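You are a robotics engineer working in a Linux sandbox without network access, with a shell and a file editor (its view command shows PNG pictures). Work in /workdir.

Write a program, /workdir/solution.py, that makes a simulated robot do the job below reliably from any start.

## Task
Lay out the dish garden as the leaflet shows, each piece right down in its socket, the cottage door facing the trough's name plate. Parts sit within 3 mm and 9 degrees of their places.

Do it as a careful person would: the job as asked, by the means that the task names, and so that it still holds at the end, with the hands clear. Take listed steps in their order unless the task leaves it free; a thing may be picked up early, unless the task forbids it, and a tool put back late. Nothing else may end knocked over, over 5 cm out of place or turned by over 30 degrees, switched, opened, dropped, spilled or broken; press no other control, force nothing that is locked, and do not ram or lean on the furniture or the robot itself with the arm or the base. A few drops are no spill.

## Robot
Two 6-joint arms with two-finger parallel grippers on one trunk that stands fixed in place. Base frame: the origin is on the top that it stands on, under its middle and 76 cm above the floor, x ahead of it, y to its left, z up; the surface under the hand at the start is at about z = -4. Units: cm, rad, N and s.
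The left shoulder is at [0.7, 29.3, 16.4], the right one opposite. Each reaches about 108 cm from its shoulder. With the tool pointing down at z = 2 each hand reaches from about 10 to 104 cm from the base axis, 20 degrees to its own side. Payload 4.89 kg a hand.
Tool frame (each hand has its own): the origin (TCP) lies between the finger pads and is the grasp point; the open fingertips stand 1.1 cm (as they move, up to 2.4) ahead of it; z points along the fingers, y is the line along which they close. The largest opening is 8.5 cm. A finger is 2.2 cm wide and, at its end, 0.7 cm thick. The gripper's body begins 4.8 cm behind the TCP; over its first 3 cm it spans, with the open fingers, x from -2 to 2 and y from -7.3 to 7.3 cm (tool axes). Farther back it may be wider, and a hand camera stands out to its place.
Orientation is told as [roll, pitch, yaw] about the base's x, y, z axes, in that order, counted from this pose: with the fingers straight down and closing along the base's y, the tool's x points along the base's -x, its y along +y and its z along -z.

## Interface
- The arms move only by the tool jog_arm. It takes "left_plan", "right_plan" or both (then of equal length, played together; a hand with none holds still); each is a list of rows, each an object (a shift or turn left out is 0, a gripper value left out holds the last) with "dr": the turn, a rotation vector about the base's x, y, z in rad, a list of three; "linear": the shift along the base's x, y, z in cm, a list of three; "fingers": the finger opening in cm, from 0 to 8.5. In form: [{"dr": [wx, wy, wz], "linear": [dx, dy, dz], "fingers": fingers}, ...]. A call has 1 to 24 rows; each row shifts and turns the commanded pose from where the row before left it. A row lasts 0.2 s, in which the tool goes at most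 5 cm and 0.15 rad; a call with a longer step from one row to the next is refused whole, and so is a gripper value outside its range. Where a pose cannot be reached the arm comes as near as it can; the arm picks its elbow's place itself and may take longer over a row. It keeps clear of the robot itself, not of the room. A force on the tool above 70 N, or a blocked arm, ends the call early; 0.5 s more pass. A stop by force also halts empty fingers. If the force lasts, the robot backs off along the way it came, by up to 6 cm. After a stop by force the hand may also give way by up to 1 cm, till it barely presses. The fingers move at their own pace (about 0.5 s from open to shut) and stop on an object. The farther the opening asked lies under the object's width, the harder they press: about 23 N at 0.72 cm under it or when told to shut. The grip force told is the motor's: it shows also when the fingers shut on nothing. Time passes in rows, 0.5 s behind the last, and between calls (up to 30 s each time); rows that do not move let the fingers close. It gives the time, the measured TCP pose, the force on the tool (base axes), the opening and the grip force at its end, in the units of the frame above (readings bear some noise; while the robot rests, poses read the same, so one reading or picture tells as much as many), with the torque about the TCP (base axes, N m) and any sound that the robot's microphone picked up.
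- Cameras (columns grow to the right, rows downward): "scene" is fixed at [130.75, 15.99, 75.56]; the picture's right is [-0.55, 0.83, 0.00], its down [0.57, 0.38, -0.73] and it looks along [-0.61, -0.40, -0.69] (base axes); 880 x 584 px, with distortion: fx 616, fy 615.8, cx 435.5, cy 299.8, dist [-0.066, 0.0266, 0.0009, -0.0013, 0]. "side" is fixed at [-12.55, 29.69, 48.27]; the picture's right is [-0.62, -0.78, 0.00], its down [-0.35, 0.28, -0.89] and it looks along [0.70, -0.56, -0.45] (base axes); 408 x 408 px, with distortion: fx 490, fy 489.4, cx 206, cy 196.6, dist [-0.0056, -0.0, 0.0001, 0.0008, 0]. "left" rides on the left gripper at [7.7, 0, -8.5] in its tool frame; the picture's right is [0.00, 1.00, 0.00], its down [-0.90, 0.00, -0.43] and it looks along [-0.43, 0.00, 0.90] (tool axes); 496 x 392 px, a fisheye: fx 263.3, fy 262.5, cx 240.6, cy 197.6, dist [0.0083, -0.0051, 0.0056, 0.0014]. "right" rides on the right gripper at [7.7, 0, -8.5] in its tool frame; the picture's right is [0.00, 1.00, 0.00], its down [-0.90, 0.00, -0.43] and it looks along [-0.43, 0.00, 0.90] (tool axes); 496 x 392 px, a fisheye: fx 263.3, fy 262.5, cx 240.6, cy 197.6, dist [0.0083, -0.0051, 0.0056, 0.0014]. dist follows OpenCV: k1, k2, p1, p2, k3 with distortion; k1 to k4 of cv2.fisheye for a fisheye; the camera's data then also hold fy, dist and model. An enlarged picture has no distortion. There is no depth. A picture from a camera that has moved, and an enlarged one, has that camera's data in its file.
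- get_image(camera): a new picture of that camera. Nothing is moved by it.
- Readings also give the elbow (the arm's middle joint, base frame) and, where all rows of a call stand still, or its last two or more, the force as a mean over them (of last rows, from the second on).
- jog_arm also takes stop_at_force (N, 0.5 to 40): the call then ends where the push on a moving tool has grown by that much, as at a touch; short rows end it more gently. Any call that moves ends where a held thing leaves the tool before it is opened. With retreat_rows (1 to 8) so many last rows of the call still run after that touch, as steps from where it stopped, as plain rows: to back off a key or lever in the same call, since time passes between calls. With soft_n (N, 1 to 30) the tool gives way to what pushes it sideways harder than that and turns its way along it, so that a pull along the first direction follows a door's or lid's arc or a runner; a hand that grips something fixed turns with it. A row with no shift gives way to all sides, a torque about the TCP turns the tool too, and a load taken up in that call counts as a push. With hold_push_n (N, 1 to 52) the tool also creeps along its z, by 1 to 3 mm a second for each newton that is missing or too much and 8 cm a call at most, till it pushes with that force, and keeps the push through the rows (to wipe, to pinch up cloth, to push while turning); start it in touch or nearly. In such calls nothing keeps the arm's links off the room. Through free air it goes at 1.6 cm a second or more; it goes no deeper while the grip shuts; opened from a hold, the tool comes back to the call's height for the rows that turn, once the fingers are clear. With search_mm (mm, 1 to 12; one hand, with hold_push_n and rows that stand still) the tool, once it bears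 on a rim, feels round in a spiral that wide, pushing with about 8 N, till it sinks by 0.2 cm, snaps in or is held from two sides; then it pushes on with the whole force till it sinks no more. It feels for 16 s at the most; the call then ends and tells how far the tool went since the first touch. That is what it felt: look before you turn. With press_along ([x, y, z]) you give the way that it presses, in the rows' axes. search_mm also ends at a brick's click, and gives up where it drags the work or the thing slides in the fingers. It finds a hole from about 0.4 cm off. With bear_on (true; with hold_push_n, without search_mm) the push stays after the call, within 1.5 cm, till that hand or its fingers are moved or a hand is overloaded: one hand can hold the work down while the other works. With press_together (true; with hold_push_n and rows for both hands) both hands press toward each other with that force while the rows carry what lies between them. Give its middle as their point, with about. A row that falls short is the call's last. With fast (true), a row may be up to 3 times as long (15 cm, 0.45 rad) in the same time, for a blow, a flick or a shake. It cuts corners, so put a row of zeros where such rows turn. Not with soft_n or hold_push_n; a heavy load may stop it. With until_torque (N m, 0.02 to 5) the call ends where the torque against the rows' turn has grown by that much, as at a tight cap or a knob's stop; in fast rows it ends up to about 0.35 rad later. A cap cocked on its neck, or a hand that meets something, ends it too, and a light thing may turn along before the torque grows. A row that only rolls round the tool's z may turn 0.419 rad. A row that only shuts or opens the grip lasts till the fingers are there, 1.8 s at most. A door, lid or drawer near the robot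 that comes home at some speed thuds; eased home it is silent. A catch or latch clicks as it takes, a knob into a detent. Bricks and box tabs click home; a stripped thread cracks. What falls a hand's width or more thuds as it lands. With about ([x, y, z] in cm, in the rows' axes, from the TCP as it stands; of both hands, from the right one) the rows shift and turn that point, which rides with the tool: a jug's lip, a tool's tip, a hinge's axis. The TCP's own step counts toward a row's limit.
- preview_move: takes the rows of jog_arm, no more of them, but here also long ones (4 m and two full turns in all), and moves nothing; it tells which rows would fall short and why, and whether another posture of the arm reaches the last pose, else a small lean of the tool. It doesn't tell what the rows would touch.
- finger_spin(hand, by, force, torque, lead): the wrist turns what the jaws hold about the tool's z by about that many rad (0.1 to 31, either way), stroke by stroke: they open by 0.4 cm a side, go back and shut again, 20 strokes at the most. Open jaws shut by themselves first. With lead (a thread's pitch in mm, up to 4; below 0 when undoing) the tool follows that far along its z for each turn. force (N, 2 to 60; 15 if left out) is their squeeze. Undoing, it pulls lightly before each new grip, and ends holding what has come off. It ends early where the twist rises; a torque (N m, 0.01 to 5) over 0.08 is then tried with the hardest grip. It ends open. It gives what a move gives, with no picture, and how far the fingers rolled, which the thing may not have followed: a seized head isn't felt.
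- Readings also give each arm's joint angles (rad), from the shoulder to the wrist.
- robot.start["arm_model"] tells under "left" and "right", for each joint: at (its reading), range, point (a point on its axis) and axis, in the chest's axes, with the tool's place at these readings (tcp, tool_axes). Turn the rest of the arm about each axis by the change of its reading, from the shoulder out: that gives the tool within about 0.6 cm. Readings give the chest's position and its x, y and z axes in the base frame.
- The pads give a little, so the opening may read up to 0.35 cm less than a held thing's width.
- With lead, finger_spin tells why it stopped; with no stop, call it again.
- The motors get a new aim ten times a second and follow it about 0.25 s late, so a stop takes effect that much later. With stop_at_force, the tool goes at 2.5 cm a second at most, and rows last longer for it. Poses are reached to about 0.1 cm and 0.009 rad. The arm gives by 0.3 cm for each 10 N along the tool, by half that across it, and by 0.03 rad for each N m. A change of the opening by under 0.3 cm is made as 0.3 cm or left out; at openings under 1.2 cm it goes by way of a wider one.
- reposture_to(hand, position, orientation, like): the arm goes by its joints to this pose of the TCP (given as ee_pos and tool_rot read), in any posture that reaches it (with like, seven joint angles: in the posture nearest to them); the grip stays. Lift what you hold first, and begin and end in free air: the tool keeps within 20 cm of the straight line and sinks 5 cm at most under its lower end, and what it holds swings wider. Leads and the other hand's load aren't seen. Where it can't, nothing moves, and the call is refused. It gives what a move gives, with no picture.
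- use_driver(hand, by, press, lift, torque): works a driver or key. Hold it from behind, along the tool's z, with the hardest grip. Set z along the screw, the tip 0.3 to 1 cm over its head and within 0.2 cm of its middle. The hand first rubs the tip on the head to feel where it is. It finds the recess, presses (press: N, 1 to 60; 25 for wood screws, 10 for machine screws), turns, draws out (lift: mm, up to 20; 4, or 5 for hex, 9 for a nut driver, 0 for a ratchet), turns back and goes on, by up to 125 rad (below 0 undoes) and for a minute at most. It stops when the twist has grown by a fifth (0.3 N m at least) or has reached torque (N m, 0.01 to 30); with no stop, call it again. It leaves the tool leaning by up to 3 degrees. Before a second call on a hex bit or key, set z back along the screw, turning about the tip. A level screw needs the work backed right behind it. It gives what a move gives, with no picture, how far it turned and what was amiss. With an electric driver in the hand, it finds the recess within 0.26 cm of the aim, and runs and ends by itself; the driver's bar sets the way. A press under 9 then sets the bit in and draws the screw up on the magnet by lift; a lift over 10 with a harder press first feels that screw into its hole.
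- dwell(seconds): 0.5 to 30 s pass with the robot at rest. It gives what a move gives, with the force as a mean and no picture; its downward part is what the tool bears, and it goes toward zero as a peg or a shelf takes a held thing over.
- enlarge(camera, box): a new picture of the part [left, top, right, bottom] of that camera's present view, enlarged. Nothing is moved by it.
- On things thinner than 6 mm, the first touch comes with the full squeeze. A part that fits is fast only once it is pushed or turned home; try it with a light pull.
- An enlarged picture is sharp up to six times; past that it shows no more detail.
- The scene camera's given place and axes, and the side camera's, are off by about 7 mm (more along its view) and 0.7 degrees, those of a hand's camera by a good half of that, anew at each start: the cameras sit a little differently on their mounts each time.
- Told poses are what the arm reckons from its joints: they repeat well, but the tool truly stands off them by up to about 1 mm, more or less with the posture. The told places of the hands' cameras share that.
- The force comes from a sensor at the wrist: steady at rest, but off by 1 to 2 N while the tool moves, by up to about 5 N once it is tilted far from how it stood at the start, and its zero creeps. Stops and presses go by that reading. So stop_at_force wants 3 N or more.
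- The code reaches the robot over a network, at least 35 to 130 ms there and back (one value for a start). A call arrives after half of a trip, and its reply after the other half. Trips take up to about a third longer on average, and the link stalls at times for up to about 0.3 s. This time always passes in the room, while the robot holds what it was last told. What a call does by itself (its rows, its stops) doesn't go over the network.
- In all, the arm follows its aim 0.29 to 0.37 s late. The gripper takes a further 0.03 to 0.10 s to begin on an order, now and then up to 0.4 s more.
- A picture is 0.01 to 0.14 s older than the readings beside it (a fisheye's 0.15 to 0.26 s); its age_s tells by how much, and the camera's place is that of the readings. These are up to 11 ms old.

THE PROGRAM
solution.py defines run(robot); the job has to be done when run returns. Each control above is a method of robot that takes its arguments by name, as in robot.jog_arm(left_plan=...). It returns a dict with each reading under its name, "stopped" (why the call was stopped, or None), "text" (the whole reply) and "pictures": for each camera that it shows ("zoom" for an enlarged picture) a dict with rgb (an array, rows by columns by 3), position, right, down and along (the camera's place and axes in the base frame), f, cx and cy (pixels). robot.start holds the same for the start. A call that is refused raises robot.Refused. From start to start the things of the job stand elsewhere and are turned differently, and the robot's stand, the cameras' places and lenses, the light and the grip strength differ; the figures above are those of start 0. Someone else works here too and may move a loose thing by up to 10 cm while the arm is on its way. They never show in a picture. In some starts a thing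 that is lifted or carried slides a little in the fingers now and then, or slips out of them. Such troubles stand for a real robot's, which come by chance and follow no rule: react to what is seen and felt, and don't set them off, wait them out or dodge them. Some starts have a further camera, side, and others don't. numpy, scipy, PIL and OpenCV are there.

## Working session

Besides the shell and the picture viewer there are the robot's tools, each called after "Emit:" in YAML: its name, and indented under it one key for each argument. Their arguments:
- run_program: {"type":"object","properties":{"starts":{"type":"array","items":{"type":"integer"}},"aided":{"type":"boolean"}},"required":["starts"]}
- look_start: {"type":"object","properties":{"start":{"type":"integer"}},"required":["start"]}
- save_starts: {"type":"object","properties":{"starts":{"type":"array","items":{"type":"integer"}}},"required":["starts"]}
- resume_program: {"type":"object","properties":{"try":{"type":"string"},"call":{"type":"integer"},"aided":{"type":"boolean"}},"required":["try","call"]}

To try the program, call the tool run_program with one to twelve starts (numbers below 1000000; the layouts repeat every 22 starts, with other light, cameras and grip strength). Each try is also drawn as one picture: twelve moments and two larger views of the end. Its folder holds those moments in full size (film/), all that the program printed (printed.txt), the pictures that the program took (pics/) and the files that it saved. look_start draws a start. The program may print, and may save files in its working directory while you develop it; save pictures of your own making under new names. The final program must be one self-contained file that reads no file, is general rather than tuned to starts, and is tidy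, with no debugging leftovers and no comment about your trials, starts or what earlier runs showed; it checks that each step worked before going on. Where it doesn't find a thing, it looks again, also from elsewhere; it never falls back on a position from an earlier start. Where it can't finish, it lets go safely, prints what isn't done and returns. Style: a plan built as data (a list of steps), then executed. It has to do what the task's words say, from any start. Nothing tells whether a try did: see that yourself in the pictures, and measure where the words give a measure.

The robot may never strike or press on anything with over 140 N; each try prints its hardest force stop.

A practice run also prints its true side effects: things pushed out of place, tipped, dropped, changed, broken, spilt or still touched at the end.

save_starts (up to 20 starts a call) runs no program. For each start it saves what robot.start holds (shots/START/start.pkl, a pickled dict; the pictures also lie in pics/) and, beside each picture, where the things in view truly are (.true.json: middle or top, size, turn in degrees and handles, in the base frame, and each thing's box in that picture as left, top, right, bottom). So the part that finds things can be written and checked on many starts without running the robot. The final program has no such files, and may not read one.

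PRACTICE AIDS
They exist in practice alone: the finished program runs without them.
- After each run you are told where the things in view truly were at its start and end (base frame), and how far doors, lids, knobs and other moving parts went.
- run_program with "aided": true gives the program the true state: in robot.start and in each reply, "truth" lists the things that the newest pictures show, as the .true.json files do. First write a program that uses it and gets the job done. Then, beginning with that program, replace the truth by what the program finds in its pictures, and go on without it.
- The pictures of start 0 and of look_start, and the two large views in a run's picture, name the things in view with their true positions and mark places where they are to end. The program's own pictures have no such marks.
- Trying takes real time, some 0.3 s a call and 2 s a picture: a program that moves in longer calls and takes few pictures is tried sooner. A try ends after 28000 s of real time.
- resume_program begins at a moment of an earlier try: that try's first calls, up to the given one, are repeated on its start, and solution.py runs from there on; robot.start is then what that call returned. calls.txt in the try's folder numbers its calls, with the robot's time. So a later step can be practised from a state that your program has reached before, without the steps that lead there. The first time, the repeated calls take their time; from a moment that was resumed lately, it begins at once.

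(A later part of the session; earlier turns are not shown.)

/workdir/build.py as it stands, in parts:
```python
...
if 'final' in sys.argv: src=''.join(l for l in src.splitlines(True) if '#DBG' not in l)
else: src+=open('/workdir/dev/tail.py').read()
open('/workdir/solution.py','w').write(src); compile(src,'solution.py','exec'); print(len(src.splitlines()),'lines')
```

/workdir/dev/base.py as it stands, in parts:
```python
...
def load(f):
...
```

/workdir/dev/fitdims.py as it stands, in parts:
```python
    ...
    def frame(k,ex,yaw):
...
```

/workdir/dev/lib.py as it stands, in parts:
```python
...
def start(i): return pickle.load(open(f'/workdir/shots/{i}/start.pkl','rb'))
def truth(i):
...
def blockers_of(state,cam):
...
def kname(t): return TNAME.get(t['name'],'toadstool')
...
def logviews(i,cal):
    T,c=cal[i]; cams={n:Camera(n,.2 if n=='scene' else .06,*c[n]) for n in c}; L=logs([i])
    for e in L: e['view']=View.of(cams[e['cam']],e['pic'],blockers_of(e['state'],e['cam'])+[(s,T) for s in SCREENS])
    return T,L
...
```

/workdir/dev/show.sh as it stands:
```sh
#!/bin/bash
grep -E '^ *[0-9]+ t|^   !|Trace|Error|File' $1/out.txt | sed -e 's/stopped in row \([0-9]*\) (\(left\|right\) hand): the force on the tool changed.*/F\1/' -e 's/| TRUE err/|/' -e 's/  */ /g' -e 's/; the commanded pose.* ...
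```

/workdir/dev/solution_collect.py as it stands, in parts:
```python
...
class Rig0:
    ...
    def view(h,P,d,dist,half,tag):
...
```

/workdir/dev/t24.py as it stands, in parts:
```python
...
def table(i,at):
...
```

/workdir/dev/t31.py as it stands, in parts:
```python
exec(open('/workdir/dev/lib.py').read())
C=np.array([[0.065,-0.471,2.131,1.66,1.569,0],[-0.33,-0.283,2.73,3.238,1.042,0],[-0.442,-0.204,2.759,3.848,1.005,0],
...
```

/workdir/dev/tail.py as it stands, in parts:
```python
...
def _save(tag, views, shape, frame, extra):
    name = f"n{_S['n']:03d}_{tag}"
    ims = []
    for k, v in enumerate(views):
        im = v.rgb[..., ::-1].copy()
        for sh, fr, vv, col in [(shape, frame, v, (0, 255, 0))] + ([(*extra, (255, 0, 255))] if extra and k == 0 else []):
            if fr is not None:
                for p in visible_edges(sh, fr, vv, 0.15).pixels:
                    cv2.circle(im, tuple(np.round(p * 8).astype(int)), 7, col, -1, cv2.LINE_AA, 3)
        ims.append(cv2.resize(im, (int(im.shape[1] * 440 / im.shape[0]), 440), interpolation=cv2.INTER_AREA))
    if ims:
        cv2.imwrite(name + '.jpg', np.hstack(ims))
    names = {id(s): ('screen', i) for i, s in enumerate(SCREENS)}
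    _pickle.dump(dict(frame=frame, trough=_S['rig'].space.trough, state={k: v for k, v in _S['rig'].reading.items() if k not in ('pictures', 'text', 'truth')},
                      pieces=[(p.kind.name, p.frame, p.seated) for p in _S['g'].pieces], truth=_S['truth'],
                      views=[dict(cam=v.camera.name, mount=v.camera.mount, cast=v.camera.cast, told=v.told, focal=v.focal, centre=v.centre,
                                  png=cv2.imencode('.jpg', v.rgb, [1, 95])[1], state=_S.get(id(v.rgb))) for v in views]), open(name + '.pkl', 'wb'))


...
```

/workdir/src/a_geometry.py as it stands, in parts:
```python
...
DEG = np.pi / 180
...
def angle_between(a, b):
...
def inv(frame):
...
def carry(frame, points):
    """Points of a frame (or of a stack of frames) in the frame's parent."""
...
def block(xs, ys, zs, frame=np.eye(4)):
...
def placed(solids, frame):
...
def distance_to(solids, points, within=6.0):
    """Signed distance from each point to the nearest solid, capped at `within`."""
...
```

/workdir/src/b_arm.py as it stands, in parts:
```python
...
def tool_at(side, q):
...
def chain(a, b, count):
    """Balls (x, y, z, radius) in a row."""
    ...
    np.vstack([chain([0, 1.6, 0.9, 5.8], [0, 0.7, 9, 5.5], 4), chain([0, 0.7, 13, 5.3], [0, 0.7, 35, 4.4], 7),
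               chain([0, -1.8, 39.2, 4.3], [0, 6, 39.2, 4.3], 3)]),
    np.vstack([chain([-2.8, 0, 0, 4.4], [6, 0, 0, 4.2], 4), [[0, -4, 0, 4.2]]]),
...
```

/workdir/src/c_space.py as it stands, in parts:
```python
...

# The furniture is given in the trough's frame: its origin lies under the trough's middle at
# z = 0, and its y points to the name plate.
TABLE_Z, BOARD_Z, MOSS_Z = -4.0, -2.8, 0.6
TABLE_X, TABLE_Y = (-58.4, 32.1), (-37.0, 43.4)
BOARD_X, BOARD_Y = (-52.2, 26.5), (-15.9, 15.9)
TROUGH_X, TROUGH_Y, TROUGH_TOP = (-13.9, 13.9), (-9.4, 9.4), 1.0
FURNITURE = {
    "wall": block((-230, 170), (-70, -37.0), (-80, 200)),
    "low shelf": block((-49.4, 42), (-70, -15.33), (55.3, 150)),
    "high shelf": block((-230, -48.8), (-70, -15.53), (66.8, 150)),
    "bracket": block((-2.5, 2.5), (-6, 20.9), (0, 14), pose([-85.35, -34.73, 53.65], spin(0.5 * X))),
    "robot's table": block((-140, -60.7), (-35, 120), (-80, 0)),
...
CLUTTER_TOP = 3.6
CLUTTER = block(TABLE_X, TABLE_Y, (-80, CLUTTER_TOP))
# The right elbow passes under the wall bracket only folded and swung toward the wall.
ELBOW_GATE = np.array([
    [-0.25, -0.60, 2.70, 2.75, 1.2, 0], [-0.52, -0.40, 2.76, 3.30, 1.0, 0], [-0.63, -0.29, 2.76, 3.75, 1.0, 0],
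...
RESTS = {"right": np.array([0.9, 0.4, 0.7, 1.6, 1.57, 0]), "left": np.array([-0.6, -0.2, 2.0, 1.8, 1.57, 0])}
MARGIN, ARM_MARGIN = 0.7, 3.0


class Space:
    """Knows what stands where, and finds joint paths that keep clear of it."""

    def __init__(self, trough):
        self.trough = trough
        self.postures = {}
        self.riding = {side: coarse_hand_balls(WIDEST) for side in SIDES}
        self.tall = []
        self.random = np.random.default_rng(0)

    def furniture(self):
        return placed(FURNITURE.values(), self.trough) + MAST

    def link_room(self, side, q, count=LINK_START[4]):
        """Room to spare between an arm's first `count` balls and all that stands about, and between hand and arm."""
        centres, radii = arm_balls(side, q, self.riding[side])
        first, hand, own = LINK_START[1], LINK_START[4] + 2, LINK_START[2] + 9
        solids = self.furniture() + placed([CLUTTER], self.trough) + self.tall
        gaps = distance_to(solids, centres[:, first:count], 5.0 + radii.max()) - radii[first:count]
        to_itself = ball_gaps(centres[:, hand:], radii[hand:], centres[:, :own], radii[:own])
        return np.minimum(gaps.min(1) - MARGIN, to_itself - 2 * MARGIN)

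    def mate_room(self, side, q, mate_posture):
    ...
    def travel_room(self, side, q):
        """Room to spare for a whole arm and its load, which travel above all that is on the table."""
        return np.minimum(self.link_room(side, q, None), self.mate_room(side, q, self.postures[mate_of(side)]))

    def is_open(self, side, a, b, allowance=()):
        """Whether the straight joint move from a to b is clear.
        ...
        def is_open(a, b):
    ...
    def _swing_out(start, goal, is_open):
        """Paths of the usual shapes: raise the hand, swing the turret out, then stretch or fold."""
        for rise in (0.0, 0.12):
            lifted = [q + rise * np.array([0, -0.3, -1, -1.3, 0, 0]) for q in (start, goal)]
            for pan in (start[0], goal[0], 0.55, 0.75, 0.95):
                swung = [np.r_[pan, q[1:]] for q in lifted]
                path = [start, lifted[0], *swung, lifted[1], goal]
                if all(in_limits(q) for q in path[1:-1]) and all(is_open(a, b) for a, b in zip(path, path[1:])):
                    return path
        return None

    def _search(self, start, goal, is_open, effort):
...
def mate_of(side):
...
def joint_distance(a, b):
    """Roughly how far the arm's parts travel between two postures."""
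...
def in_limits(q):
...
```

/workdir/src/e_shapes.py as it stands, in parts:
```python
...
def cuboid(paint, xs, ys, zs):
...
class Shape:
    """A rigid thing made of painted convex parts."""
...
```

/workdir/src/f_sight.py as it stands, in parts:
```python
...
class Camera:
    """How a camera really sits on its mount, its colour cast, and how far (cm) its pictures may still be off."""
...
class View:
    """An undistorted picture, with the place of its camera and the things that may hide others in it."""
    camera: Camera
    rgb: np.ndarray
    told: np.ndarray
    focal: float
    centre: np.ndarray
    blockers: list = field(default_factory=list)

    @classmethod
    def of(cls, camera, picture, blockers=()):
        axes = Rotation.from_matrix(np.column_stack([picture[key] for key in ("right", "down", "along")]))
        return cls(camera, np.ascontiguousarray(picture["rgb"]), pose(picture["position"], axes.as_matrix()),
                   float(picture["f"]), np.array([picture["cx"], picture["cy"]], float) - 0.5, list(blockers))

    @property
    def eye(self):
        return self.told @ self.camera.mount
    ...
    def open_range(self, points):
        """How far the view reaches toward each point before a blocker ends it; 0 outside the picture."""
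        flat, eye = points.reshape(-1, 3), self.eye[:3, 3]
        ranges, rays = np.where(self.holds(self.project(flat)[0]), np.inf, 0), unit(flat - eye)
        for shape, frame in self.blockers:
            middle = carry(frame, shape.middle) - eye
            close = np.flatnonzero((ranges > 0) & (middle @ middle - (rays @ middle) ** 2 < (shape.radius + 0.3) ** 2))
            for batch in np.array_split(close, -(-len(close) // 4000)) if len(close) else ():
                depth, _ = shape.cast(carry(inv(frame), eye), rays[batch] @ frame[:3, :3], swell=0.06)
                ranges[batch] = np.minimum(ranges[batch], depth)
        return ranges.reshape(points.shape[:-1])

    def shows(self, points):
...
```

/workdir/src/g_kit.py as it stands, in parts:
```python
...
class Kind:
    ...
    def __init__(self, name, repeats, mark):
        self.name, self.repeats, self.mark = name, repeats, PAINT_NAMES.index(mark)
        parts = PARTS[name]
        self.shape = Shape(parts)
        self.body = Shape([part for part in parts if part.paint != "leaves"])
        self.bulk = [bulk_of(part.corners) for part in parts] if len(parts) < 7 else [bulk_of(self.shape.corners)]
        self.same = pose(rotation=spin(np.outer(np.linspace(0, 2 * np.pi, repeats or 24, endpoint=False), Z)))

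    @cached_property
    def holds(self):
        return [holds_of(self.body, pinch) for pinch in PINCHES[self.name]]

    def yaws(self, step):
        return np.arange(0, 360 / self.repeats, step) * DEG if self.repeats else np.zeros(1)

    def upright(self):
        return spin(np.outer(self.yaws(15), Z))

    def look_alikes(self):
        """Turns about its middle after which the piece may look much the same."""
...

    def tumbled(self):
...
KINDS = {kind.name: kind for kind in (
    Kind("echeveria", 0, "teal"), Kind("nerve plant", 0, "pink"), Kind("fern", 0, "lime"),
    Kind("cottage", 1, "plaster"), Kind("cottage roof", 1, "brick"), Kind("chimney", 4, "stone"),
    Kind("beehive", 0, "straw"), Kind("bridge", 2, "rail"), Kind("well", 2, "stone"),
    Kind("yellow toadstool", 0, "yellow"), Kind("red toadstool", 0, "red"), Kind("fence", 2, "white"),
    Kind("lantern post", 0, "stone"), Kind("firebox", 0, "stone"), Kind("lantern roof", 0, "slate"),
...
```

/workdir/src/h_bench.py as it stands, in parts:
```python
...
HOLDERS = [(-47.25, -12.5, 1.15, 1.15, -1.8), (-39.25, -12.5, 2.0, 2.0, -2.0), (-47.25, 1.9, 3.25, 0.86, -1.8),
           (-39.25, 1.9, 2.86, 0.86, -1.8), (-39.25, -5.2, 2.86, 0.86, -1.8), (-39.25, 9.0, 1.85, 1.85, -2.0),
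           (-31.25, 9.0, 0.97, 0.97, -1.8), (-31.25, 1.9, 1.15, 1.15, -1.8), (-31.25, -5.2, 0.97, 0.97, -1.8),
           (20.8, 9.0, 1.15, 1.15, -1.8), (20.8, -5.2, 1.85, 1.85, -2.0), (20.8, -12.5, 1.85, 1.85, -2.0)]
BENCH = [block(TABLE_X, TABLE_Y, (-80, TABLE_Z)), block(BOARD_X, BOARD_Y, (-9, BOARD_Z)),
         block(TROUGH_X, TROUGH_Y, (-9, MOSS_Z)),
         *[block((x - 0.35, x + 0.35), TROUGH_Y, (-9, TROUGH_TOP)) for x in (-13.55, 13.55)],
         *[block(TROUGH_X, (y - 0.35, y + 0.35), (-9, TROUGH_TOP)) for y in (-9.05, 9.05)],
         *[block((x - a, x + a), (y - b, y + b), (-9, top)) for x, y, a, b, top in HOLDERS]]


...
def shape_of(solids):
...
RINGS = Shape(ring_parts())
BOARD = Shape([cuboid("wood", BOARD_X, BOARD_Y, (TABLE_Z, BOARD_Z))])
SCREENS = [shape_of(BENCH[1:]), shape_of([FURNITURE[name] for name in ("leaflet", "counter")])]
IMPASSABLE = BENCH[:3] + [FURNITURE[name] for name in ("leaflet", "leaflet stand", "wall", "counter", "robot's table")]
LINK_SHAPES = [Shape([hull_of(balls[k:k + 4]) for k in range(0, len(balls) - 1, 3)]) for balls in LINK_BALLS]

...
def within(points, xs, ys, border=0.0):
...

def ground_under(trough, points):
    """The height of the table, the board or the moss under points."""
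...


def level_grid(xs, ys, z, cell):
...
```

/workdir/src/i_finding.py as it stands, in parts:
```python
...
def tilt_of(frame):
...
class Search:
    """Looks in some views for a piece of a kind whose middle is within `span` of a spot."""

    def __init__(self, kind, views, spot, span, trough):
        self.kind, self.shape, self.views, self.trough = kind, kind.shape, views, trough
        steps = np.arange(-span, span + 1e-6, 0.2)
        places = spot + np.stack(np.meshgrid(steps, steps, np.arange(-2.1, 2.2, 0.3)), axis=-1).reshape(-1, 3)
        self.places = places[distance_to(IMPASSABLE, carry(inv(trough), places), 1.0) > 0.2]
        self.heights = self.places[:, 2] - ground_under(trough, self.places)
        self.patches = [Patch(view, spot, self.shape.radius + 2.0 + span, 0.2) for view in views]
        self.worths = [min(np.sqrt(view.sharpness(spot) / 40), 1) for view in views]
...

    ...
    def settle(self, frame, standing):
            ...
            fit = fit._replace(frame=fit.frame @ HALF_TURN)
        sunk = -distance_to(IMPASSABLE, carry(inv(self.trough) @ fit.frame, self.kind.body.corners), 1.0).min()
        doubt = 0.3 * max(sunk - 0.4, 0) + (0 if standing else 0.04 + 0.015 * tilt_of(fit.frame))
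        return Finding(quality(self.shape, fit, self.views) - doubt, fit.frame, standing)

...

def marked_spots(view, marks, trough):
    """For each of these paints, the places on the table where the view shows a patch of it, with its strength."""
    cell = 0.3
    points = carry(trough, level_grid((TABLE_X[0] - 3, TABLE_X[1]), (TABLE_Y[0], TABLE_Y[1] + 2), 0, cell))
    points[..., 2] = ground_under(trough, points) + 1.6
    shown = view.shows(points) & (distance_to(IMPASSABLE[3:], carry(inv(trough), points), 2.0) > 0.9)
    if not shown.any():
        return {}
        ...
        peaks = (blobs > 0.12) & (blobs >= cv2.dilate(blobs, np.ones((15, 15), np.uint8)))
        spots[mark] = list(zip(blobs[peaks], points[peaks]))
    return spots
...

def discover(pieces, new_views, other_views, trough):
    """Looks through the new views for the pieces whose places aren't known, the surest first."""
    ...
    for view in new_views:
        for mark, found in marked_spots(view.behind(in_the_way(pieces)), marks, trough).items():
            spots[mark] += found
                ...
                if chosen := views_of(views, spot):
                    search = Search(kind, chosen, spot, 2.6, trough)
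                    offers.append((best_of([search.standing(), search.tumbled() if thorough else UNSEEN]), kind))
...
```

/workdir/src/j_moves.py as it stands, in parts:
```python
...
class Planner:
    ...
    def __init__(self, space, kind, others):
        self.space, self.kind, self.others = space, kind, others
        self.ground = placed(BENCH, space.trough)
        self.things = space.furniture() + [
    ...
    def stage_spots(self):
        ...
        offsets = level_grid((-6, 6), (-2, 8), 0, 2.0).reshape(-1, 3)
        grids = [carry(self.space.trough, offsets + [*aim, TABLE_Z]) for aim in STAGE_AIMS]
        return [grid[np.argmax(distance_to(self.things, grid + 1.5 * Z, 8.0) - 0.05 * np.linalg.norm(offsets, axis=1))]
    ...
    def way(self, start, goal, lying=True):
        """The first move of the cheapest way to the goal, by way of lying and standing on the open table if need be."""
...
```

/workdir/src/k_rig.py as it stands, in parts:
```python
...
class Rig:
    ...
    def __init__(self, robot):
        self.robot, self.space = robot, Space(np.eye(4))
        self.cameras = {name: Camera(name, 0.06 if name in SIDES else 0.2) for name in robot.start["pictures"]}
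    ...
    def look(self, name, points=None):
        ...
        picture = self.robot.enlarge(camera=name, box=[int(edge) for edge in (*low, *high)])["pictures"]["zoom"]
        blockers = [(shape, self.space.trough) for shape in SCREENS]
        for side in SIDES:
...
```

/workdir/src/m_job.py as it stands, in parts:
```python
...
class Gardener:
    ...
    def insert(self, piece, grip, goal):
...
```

View /workdir/runs/016_start6/film.png

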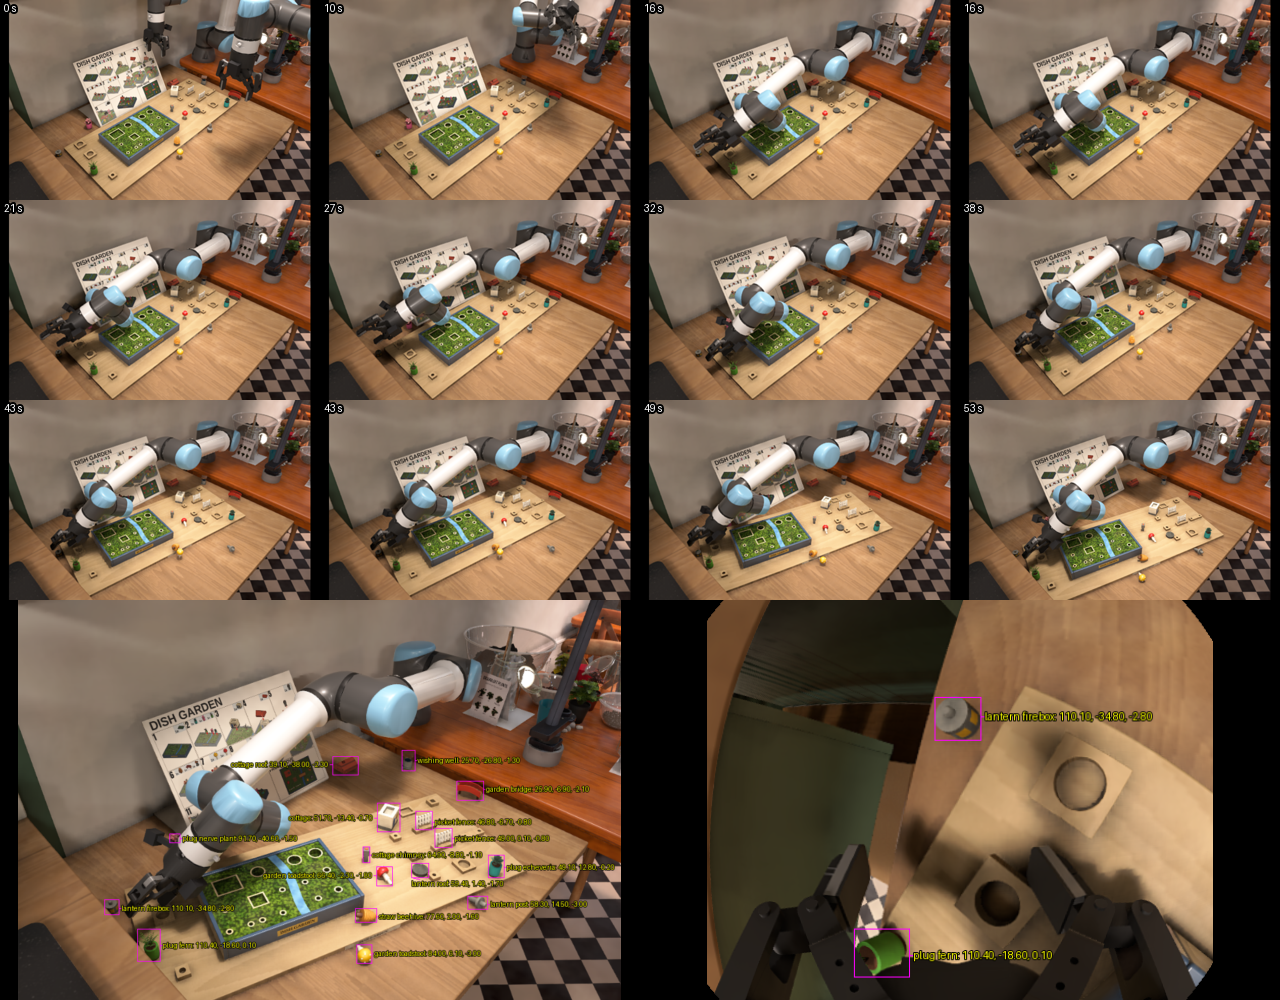

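```bash
cd /workdir && cp -r src snap/src_03 && python - <<'E'
import re
def sub(f,a,b,n=1):
    s=open('src/'+f).read(); assert s.count(a)>=1,(f,a); assert n==0 or s.count(a)==n,(f,a,s.count(a)); open('src/'+f,'w').write(s.replace(a,b))
sub('b_arm.py','chain([0, -1.8, 39.2, 4.3], [0, 6, 39.2, 4.3], 3)','chain([0, -0.2, 39.2, 4.2], [0, 6, 39.2, 4.3], 3)')
# --- space
sub('c_space.py','''# The furniture is given in the trough's frame: its origin lies under the trough's middle at
# z = 0, and its y points to the name plate.''','''# The trough's frame has its origin under the trough's middle at z = 0, and its y points to the name plate.
# The trough and its board can slide; the room's frame is where the trough's frame is first seen.''')
sub('c_space.py','''    def __init__(self, trough):
        self.trough = trough
''','''    def __init__(self):
        self.room, self.trough = np.eye(4), np.eye(4)
''')
sub('c_space.py','''        self.tall = []
''','''        self.loaded = None
        self.tall = []
''')
sub('c_space.py','placed(FURNITURE.values(), self.trough)','placed(FURNITURE.values(), self.room)')
sub('c_space.py','placed([CLUTTER], self.trough)','placed([CLUTTER], self.room)')
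sub('c_space.py','''        """Room to spare for a whole arm and its load, which travel above all that is on the table."""
        return np.minimum(self.link_room(side, q, None), self.mate_room(side, q, self.postures[mate_of(side)]))
''','''        """Room to spare for a whole arm, which travels above all that is on the table and keeps its load over it."""
        room = np.minimum(self.link_room(side, q, None), self.mate_room(side, q, self.postures[mate_of(side)]))
        if side == self.loaded:
            room = np.minimum(room, -distance_to(placed([OVER_TABLE], self.room), tool_at(side, q)[:, :3, 3]))
        return room
''')
sub('c_space.py','''CLUTTER = block(TABLE_X, TABLE_Y, (-80, CLUTTER_TOP))
''','''CLUTTER = block(TABLE_X, TABLE_Y, (-80, CLUTTER_TOP))
OVER_TABLE = block((TABLE_X[0] + 2, TABLE_X[1] - 2), (TABLE_Y[0], TABLE_Y[1] - 4), (-80, 20))
''')
sub('c_space.py','''        """Paths of the usual shapes: raise the hand, swing the turret out, then stretch or fold."""
        for rise in (0.0, 0.12):
            lifted = [q + rise * np.array([0, -0.3, -1, -1.3, 0, 0]) for q in (start, goal)]
            for pan in (start[0], goal[0], 0.55, 0.75, 0.95):
                swung = [np.r_[pan, q[1:]] for q in lifted]
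                path = [start, lifted[0], *swung, lifted[1], goal]
                if all(in_limits(q) for q in path[1:-1]) and all(is_open(a, b) for a, b in zip(path, path[1:])):
                    return path
        return None
''','''        """The shortest clear path of the usual shapes, which raise the hand and swing the turret out on their way."""
        paths = [[start, *(np.r_[max(q[0], pan), q[1:]] + rise * RAISING for q in start + np.outer(shares, goal - start)), goal]
                 for rise in (0, 0.05, 0.12, 0.25) for pan in (-2, *np.arange(0.15, 1, 0.1))
                 for shares in ([0.25], [0.5], [0.75], [0, 0.5], [0.25, 0.75], [0.5, 1], [0, 1])]
        lengths = [joint_distance(np.array(path[1:]), np.array(path[:-1])).sum() for path in paths]
        for index in np.unique(np.round(lengths, 3), return_index=True)[1]:
            path = paths[index]
            if all(in_limits(q) and is_open(q, q) for q in path[1:-1]) and all(map(is_open, path, path[1:])):
                return path
        return None
''')
sub('c_space.py','''MARGIN, ARM_MARGIN = 0.7, 3.0
''','''RAISING = np.array([0, -0.5, -0.5, -1, 0, 0])
MARGIN, ARM_MARGIN = 0.7, 3.0
''')
# --- bench
sub('h_bench.py','''BENCH = [block(TABLE_X, TABLE_Y, (-80, TABLE_Z)), block(BOARD_X, BOARD_Y, (-9, BOARD_Z)),
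         block(TROUGH_X, TROUGH_Y, (-9, MOSS_Z)),
         *[block((x - 0.35, x + 0.35), TROUGH_Y, (-9, TROUGH_TOP)) for x in (-13.55, 13.55)],
         *[block(TROUGH_X, (y - 0.35, y + 0.35), (-9, TROUGH_TOP)) for y in (-9.05, 9.05)],
         *[block((x - a, x + a), (y - b, y + b), (-9, top)) for x, y, a, b, top in HOLDERS]]
''','''TABLE = block(TABLE_X, TABLE_Y, (-80, TABLE_Z))
TRAY = [block(BOARD_X, BOARD_Y, (-9, BOARD_Z)), block(TROUGH_X, TROUGH_Y, (-9, MOSS_Z)),
        *[block((x - 0.35, x + 0.35), TROUGH_Y, (-9, TROUGH_TOP)) for x in (-13.55, 13.55)],
        *[block(TROUGH_X, (y - 0.35, y + 0.35), (-9, TROUGH_TOP)) for y in (-9.05, 9.05)],
        *[block((x - a, x + a), (y - b, y + b), (-9, top)) for x, y, a, b, top in HOLDERS]]
''')
sub('h_bench.py','''BOARD = Shape([cuboid("wood", BOARD_X, BOARD_Y, (TABLE_Z, BOARD_Z))])
SCREENS = [shape_of(BENCH[1:]), shape_of([FURNITURE[name] for name in ("leaflet", "counter")])]
IMPASSABLE = BENCH[:3] + [FURNITURE[name] for name in ("leaflet", "leaflet stand", "wall", "counter", "robot's table")]
''','''TRAY_SHAPE = shape_of(TRAY)
SCREENS = shape_of([FURNITURE[name] for name in ("leaflet", "leaflet stand", "counter")])
''')
sub('h_bench.py','''def ground_under(''','''def impassable(space):
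    """The solids that no piece can be inside of."""
    return space.furniture() + placed([TABLE], space.room) + placed(TRAY[:2], space.trough)


def ground_under(''')
sub('k_rig.py','Space(np.eye(4))','Space()')
sub('k_rig.py','blockers = [(shape, self.space.trough) for shape in SCREENS]','blockers = [(TRAY_SHAPE, self.space.trough), (SCREENS, self.space.room)]')
sub('j_moves.py','self.ground = placed(BENCH, space.trough)','self.ground = placed([TABLE], space.room) + placed(TRAY, space.trough)')
sub('j_moves.py','carry(self.space.trough, offsets','carry(self.space.room, offsets')
# --- voids
sub('f_sight.py','''    """An undistorted picture, with the place of its camera and the things that may hide others in it."""''',
'''    """An undistorted picture, with the place of its camera and the things that may hide others in it.

    A wary view doesn't trust what is seen against such a thing either, unless that is the tray.
    """''')
sub('f_sight.py','''    blockers: list = field(default_factory=list)
''','''    blockers: list = field(default_factory=list)
    wary: bool = False
''')
sub('f_sight.py','''                ranges[batch] = np.minimum(ranges[batch], depth)
''','''                if self.wary and shape is not TRAY_SHAPE:
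                    depth[np.isfinite(depth)] = 0
                ranges[batch] = np.minimum(ranges[batch], depth)
''')
E
ls runs/013_start1/pics | head -20; ls runs/013_start1/pics | wc -l; cat runs/013_start1/pics/$(ls runs/013_start1/pics | grep zoom.json | head -1); head -c 600 runs/013_start1/calls.txt; dev/show.sh runs/013_start1 150 | grep found | head -20
```

```text
000_left.json
000_left.png
000_right.json
000_right.png
000_scene.json
000_scene.png
000_side.json
000_side.png
001_zoom.json
001_zoom.png
003_zoom.json
003_zoom.png
006_zoom.json
006_zoom.png
008_zoom.json
008_zoom.png
011_zoom.json
011_zoom.png
013_zoom.json
013_zoom.png
416
{"position": [124.08, 38.6, 71.28], "right": [-0.7421, 0.6703, 0.0], "down": [0.4177, 0.4624, -0.7821], "along": [-0.5243, -0.5804, -0.6231], "f": 718.7, "cx": 434.6, "cy": 299.0, "age_s": 0.065}1 0.1 s enlarge
2 4.9 s jog_arm
3 5.0 s enlarge
4 6.8 s jog_arm
5 6.9 s enlarge
6 9.9 s jog_arm
7 10.0 s enlarge
8 12.6 s jog_arm
9 12.7 s enlarge
10 17.5 s jog_arm
11 17.6 s enlarge
12 19.6 s jog_arm
13 25.1 s jog_arm
14 27.7 s jog_arm
15 31.7 s jog_arm
16 31.8 s enlarge
17 36.9 s jog_arm
18 37.0 s enlarge
19 41.2 s jog_arm
20 41.3 s enlarge
21 46.9 s jog_arm
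22 51.4 s jog_arm
23 51.5 s enlarge
24 55.5 s jog_arm
25 56.9 s enlarge
26 57.0 s enlarge
27 57.1 s enlarge
28 80.2 s jog_arm
29 80.3 s enlarge
30 84.2 s jog_arm
31 84.3 s enlarge
32 89.3 s jog_arm
33 89.5 s enlarge
34 95.1 s jog_arm
35  3 t56 c27 found cottage roof q 0.90 foot [-24.88 12.35 -2.8 ] tilt 0.0 yaw -45 S | [-0.08 0.02 -0.05] tilt 0 yaw 136.0 foot -2.8
 4 t56 c27 found lantern post q 0.89 foot [-52.69 -12.93 -4. ] tilt 0.0 yaw 1 S | [ 0.01 0.04 -0.05] tilt 0 yaw -67.0 foot -4.0
 5 t56 c27 found fence q 0.88 foot [-39.36 -5.28 -2.8 ] tilt 0.0 yaw 0 S | [-0.05 -0.01 -0. ] tilt 0 yaw -180.0 foot -2.8
 6 t56 c27 found fence q 0.86 foot [-39.37 1.82 -2.8 ] tilt 0.0 yaw 1 S | [-0.07 -0.02 -0. ] tilt 0 yaw -180.0 foot -2.8
 7 t56 c27 found echeveria q 0.84 foot [-55.42 13.87 -4. ] tilt 0.0 yaw -13 S | [ 0.08 0.24 -0. ] tilt 0 yaw -61.0 foot -4.0
 8 t56 c27 found red toadstool q 0.84 foot [-45.32 13.3 -2.8 ] tilt 0.0 yaw -2 S | [-0.12 -0.03 0. ] tilt 0 yaw 146.0 foot -2.8
 9 t56 c27 found yellow toadstool q 0.83 foot [-1.89 14.93 -2.8 ] tilt 0.0 yaw 28 S | [-0.09 -0. -0. ] tilt 0 yaw -10.0 foot -2.8
 10 t56 c27 found beehive q 0.82 foot [29.84 7.46 -4. ] tilt 0.0 yaw 23 S | [-0.06 0.03 0.05] tilt 0 yaw -50.0 foot -4.0
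 11 t56 c27 found lantern roof q 0.79 foot [-17.94 14.96 -2.8 ] tilt 0.0 yaw -4 S | [-0.04 0.03 -0. ] tilt 0 yaw -162.0 foot -2.8
 12 t56 c27 found fern q 0.78 foot [ 8.29 13.62 -2.8 ] tilt 0.0 yaw -0 S | [-0.11 0.09 0.05] tilt 0 yaw 139.0 foot -2.8
 13 t56 c27 found well q 0.78 foot [-20.28 -8.8 -2.8 ] tilt 0.1 yaw 177 S | [-0.08 -0.03 -0.05] tilt 0 yaw -2.0 foot -2.8
 14 t56 c27 found bridge q 0.77 foot [-45.02 -9.23 -2.8 ] tilt 0.1 yaw 72 S | [-0.02 0.04 0. ] tilt 0 yaw 72.0 foot -2.8
 15 t56 c27 found cottage q 0.90 foot [-38. -20.31 -4. ] tilt 0.3 yaw -49 S | [-0.1 -0.13 -0. ] tilt 0 yaw 130.0 foot -4.0
 16 t56 c27 found firebox q 0.74 foot [24.27 -1.05 -2.8 ] tilt 0.0 yaw 15 S | [-0.02 0.02 -0. ] tilt 0 yaw 175.0 foot -2.8
 17 t56 c27 found chimney q 0.63 foot [-32.08 -15.37 -1.64] tilt 95.5 yaw 74 | [ -7.68 -22.26 -0.7 ] tilt 0 yaw -129.0 foot -2.8
 18 t106 c42 found nerve plant q 0.76 foot [ 30.1 -17.33 -3.99] tilt 0.0 yaw -0 S | [ 0.2 0.14 -0.04] tilt 0 yaw -125.0 foot -4.0
 57 t321 c145 found cottage q 0.71 foot [-44.34 -26.63 -0.87] tilt 98.1 yaw 60 | [ 0.14 -0.84 0.74] tilt 0 yaw 129.0 foot -4.0
 78 t435 c203 found chimney q 0.67 foot [-10.74 -16.52 -3.66] tilt 43.6 yaw 50 | [ 13.23 -22.9 -1.33] tilt 0 yaw -129.0 foot -2.8
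 80 t444 c210 found chimney q 0.56 foot [-21.87 -16.28 -2.32] tilt 71.3 yaw -147 | [ -0.64 -22.25 -0.67] tilt 0 yaw -129.0 foot -2.8
 82 t461 c217 found chimney q 0.58 foot [-36.15 -36.85 -2.84] tilt 74.2 yaw -128 | [-14.97 -42.96 -1.28] tilt 0 yaw -129.0 foot -2.8
```

```bash
cd /workdir && cat > dev/ed.py <<'E'
def sub(f,a,b,n=1):
    f='/workdir/'+(f if '/' in f else 'src/'+f)
    s=open(f).read(); assert s.count(a)>=1,(f,a); assert n==0 or s.count(a)==n,(f,a,s.count(a)); open(f,'w').write(s.replace(a,b))
E
python - <<'E'
import sys; sys.path.insert(0,'dev')
from ed import sub
sub('i_finding.py','''    def __init__(self, kind, views, spot, span, trough):
        self.kind, self.shape, self.views, self.trough = kind, kind.shape, views, trough
''','''    def __init__(self, kind, views, spot, span, space):
        self.kind, self.shape, self.solids = kind, kind.shape, impassable(space)
        self.views = views = [replace(view, wary=True) for view in views]
''')
sub('i_finding.py','''        self.places = places[distance_to(IMPASSABLE, carry(inv(trough), places), 1.0) > 0.2]
        self.heights = self.places[:, 2] - ground_under(trough, self.places)
''','''        over_table = within(carry(inv(space.room), places), TABLE_X, TABLE_Y, -0.5)
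        self.places = places[over_table & (distance_to(self.solids, places, 1.0) > 0.2)]
        self.heights = self.places[:, 2] - ground_under(space.trough, self.places)
''')
sub('i_finding.py','''        sunk = -distance_to(IMPASSABLE, carry(inv(self.trough) @ fit.frame, self.kind.body.corners), 1.0).min()
        doubt = 0.3 * max(sunk - 0.4, 0) + (0 if standing else 0.04 + 0.015 * tilt_of(fit.frame))
''','''        sunk = -distance_to(self.solids, carry(fit.frame, self.kind.body.corners), 1.0).min()
        doubt = 0.3 * max(sunk - 0.4, 0)
        if not standing:
            off_rest = angle_between(self.kind.rests, fit.frame[2, :3]).min()
            doubt += 0.04 + 0.015 * tilt_of(fit.frame) + np.interp(off_rest / DEG, (6, 14), (0, 0.07))
''')
sub('i_finding.py','def marked_spots(view, marks, trough):','def marked_spots(view, marks, space):')
sub('i_finding.py','''    points = carry(trough, level_grid((TABLE_X[0] - 3, TABLE_X[1]), (TABLE_Y[0], TABLE_Y[1] + 2), 0, cell))
    points[..., 2] = ground_under(trough, points) + 1.6
    shown = view.shows(points) & (distance_to(IMPASSABLE[3:], carry(inv(trough), points), 2.0) > 0.9)
''','''    points = carry(space.room, level_grid(TABLE_X, TABLE_Y, 0, cell))
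    points[..., 2] = ground_under(space.trough, points) + 1.0
    shown = replace(view, wary=True).shows(points) & (distance_to(space.furniture(), points, 2.0) > 0.5)
''')
sub('i_finding.py','spots[mark] = list(zip(blobs[peaks], points[peaks]))','spots[mark] = list(zip(blobs[peaks], points[peaks] + 0.6 * Z))')
sub('i_finding.py','def discover(pieces, new_views, other_views, trough):','def discover(pieces, new_views, other_views, space):')
sub('i_finding.py','marks, trough).items()','marks, space).items()')
sub('i_finding.py','Search(kind, chosen, spot, 2.6, trough)','Search(kind, chosen, spot, 2.6, space)')
sub('g_kit.py','''    def yaws(self, step):''','''    @cached_property
    def rests(self):
        """The directions, in its own frame, that can point up while the piece rests on level ground."""
        ups = []
        for shape in (self.body, self.shape):
            planes = ConvexHull(shape.corners).equations
            feet = self.body.middle - (planes[:, :3] @ self.body.middle + planes[:, 3])[:, None] * planes[:, :3]
            ups.append(-planes[(feet @ planes[:, :3].T + planes[:, 3]).max(1) < 0.05, :3])
        return np.vstack(ups)

    def yaws(self, step):''')
sub('dev/lib.py','[(s,T) for s in SCREENS]','[(TRAY_SHAPE,T),(SCREENS,T)]')
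sub('dev/tail.py',"    names = {id(s): ('screen', i) for i, s in enumerate(SCREENS)}\n","")
E
cat >> dev/lib.py <<'E'
def space_at(T):
    sp=Space(); sp.room[:]=T; sp.trough[:]=T; return sp
def load_note(run,n):
    d=pickle.load(open(glob.glob(f'/workdir/runs/{run}/n{n:03d}_*.pkl')[0],'rb')); T=d['trough']; vs=[]
    for v in d['views']:
        cam=Camera(v['cam'],.2 if v['cam']=='scene' else .06,v['mount'],v['cast'])
        vs.append(View(cam,cv2.imdecode(v['png'],1),v['told'],v['focal'],v['centre'],blockers_of(v['state'],v['cam'])+[(TRAY_SHAPE,T),(SCREENS,d.get('room',T))]))
    d['vs']=vs; d['space']=space_at(T); d['space'].room[:]=d.get('room',T); return d
def pic_view(run,n,cam,blockers):
    p=json.load(open(f'/workdir/runs/{run}/pics/{n:03d}_zoom.json')); p['rgb']=cv2.imread(f'/workdir/runs/{run}/pics/{n:03d}_zoom.png')[...,::-1]
    return View.of(cam,p,blockers)
def true_err(kind,frame,T):
    c=[t for t in T if kname(t)==kind.name or (kname(t)=='toadstool' and 'toadstool' in kind.name and 'toad' in t['name'])]
    if not c or frame is None: return None
    t=min(c,key=lambda t:np.linalg.norm(t['centre']-carry(frame,kind.shape.middle)))
    return carry(frame,[0,0,t['size'][2]/2])-t['centre'],round(tilt_of(frame)/DEG,1),t['tilt']
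E
cat > dev/t32.py <<'E'
exec(open('/workdir/dev/lib.py').read())
for k in KINDS.values(): print(k.name,sorted(set((np.arccos(k.rests[:,2].clip(-1,1))/DEG).round().astype(int).tolist())))
tl={}
for i in range(22):
    for t in truth(i):
        if t['tilt']>3: tl.setdefault(t['name'],[]).append((i,t['tilt']))
print(tl)
E
python dev/t32.py
```

```text
echeveria [0, 88, 89, 90, 180]
nerve plant [0, 84, 85, 90, 180]
fern [0, 88, 89, 90, 180]
cottage [0, 50, 89, 90, 91, 180]
cottage roof [0, 26, 90, 141]
chimney [0, 84, 90, 162, 168, 171, 180]
beehive [0, 51, 94, 101, 112, 180]
bridge [0, 54, 63, 72, 90, 175]
well [0, 87, 90, 137]
yellow toadstool [0, 72, 169, 180]
red toadstool [0, 72, 169, 180]
fence [0, 90, 180]
lantern post [0, 54, 55, 108, 180]
firebox [0, 89, 90, 91, 146, 147, 180]
lantern roof [0, 135, 180]
{'plug fern': [(0, 85), (11, 86), (21, 85)], 'lantern firebox': [(0, 90), (5, 90), (8, 90), (15, 35), (16, 90)], 'garden toadstool': [(0, 163)], 'garden bridge': [(2, 94), (3, 10), (11, 15), (16, 51), (21, 15)], 'cottage roof': [(3, 11), (7, 9), (8, 9), (17, 9), (20, 14)], 'plug nerve plant': [(3, 87), (10, 87), (11, 87), (15, 87), (20, 86)], 'lantern roof': [(4, 23), (5, 33), (9, 31), (17, 38), (21, 30)], 'lantern post': [(5, 107), (18, 107), (19, 107), (21, 107)], 'straw beehive': [(8, 106), (14, 106), (20, 106)], 'cottage': [(14, 90)], 'wishing well': [(17, 90)], 'plug echeveria': [(21, 88)]}
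```

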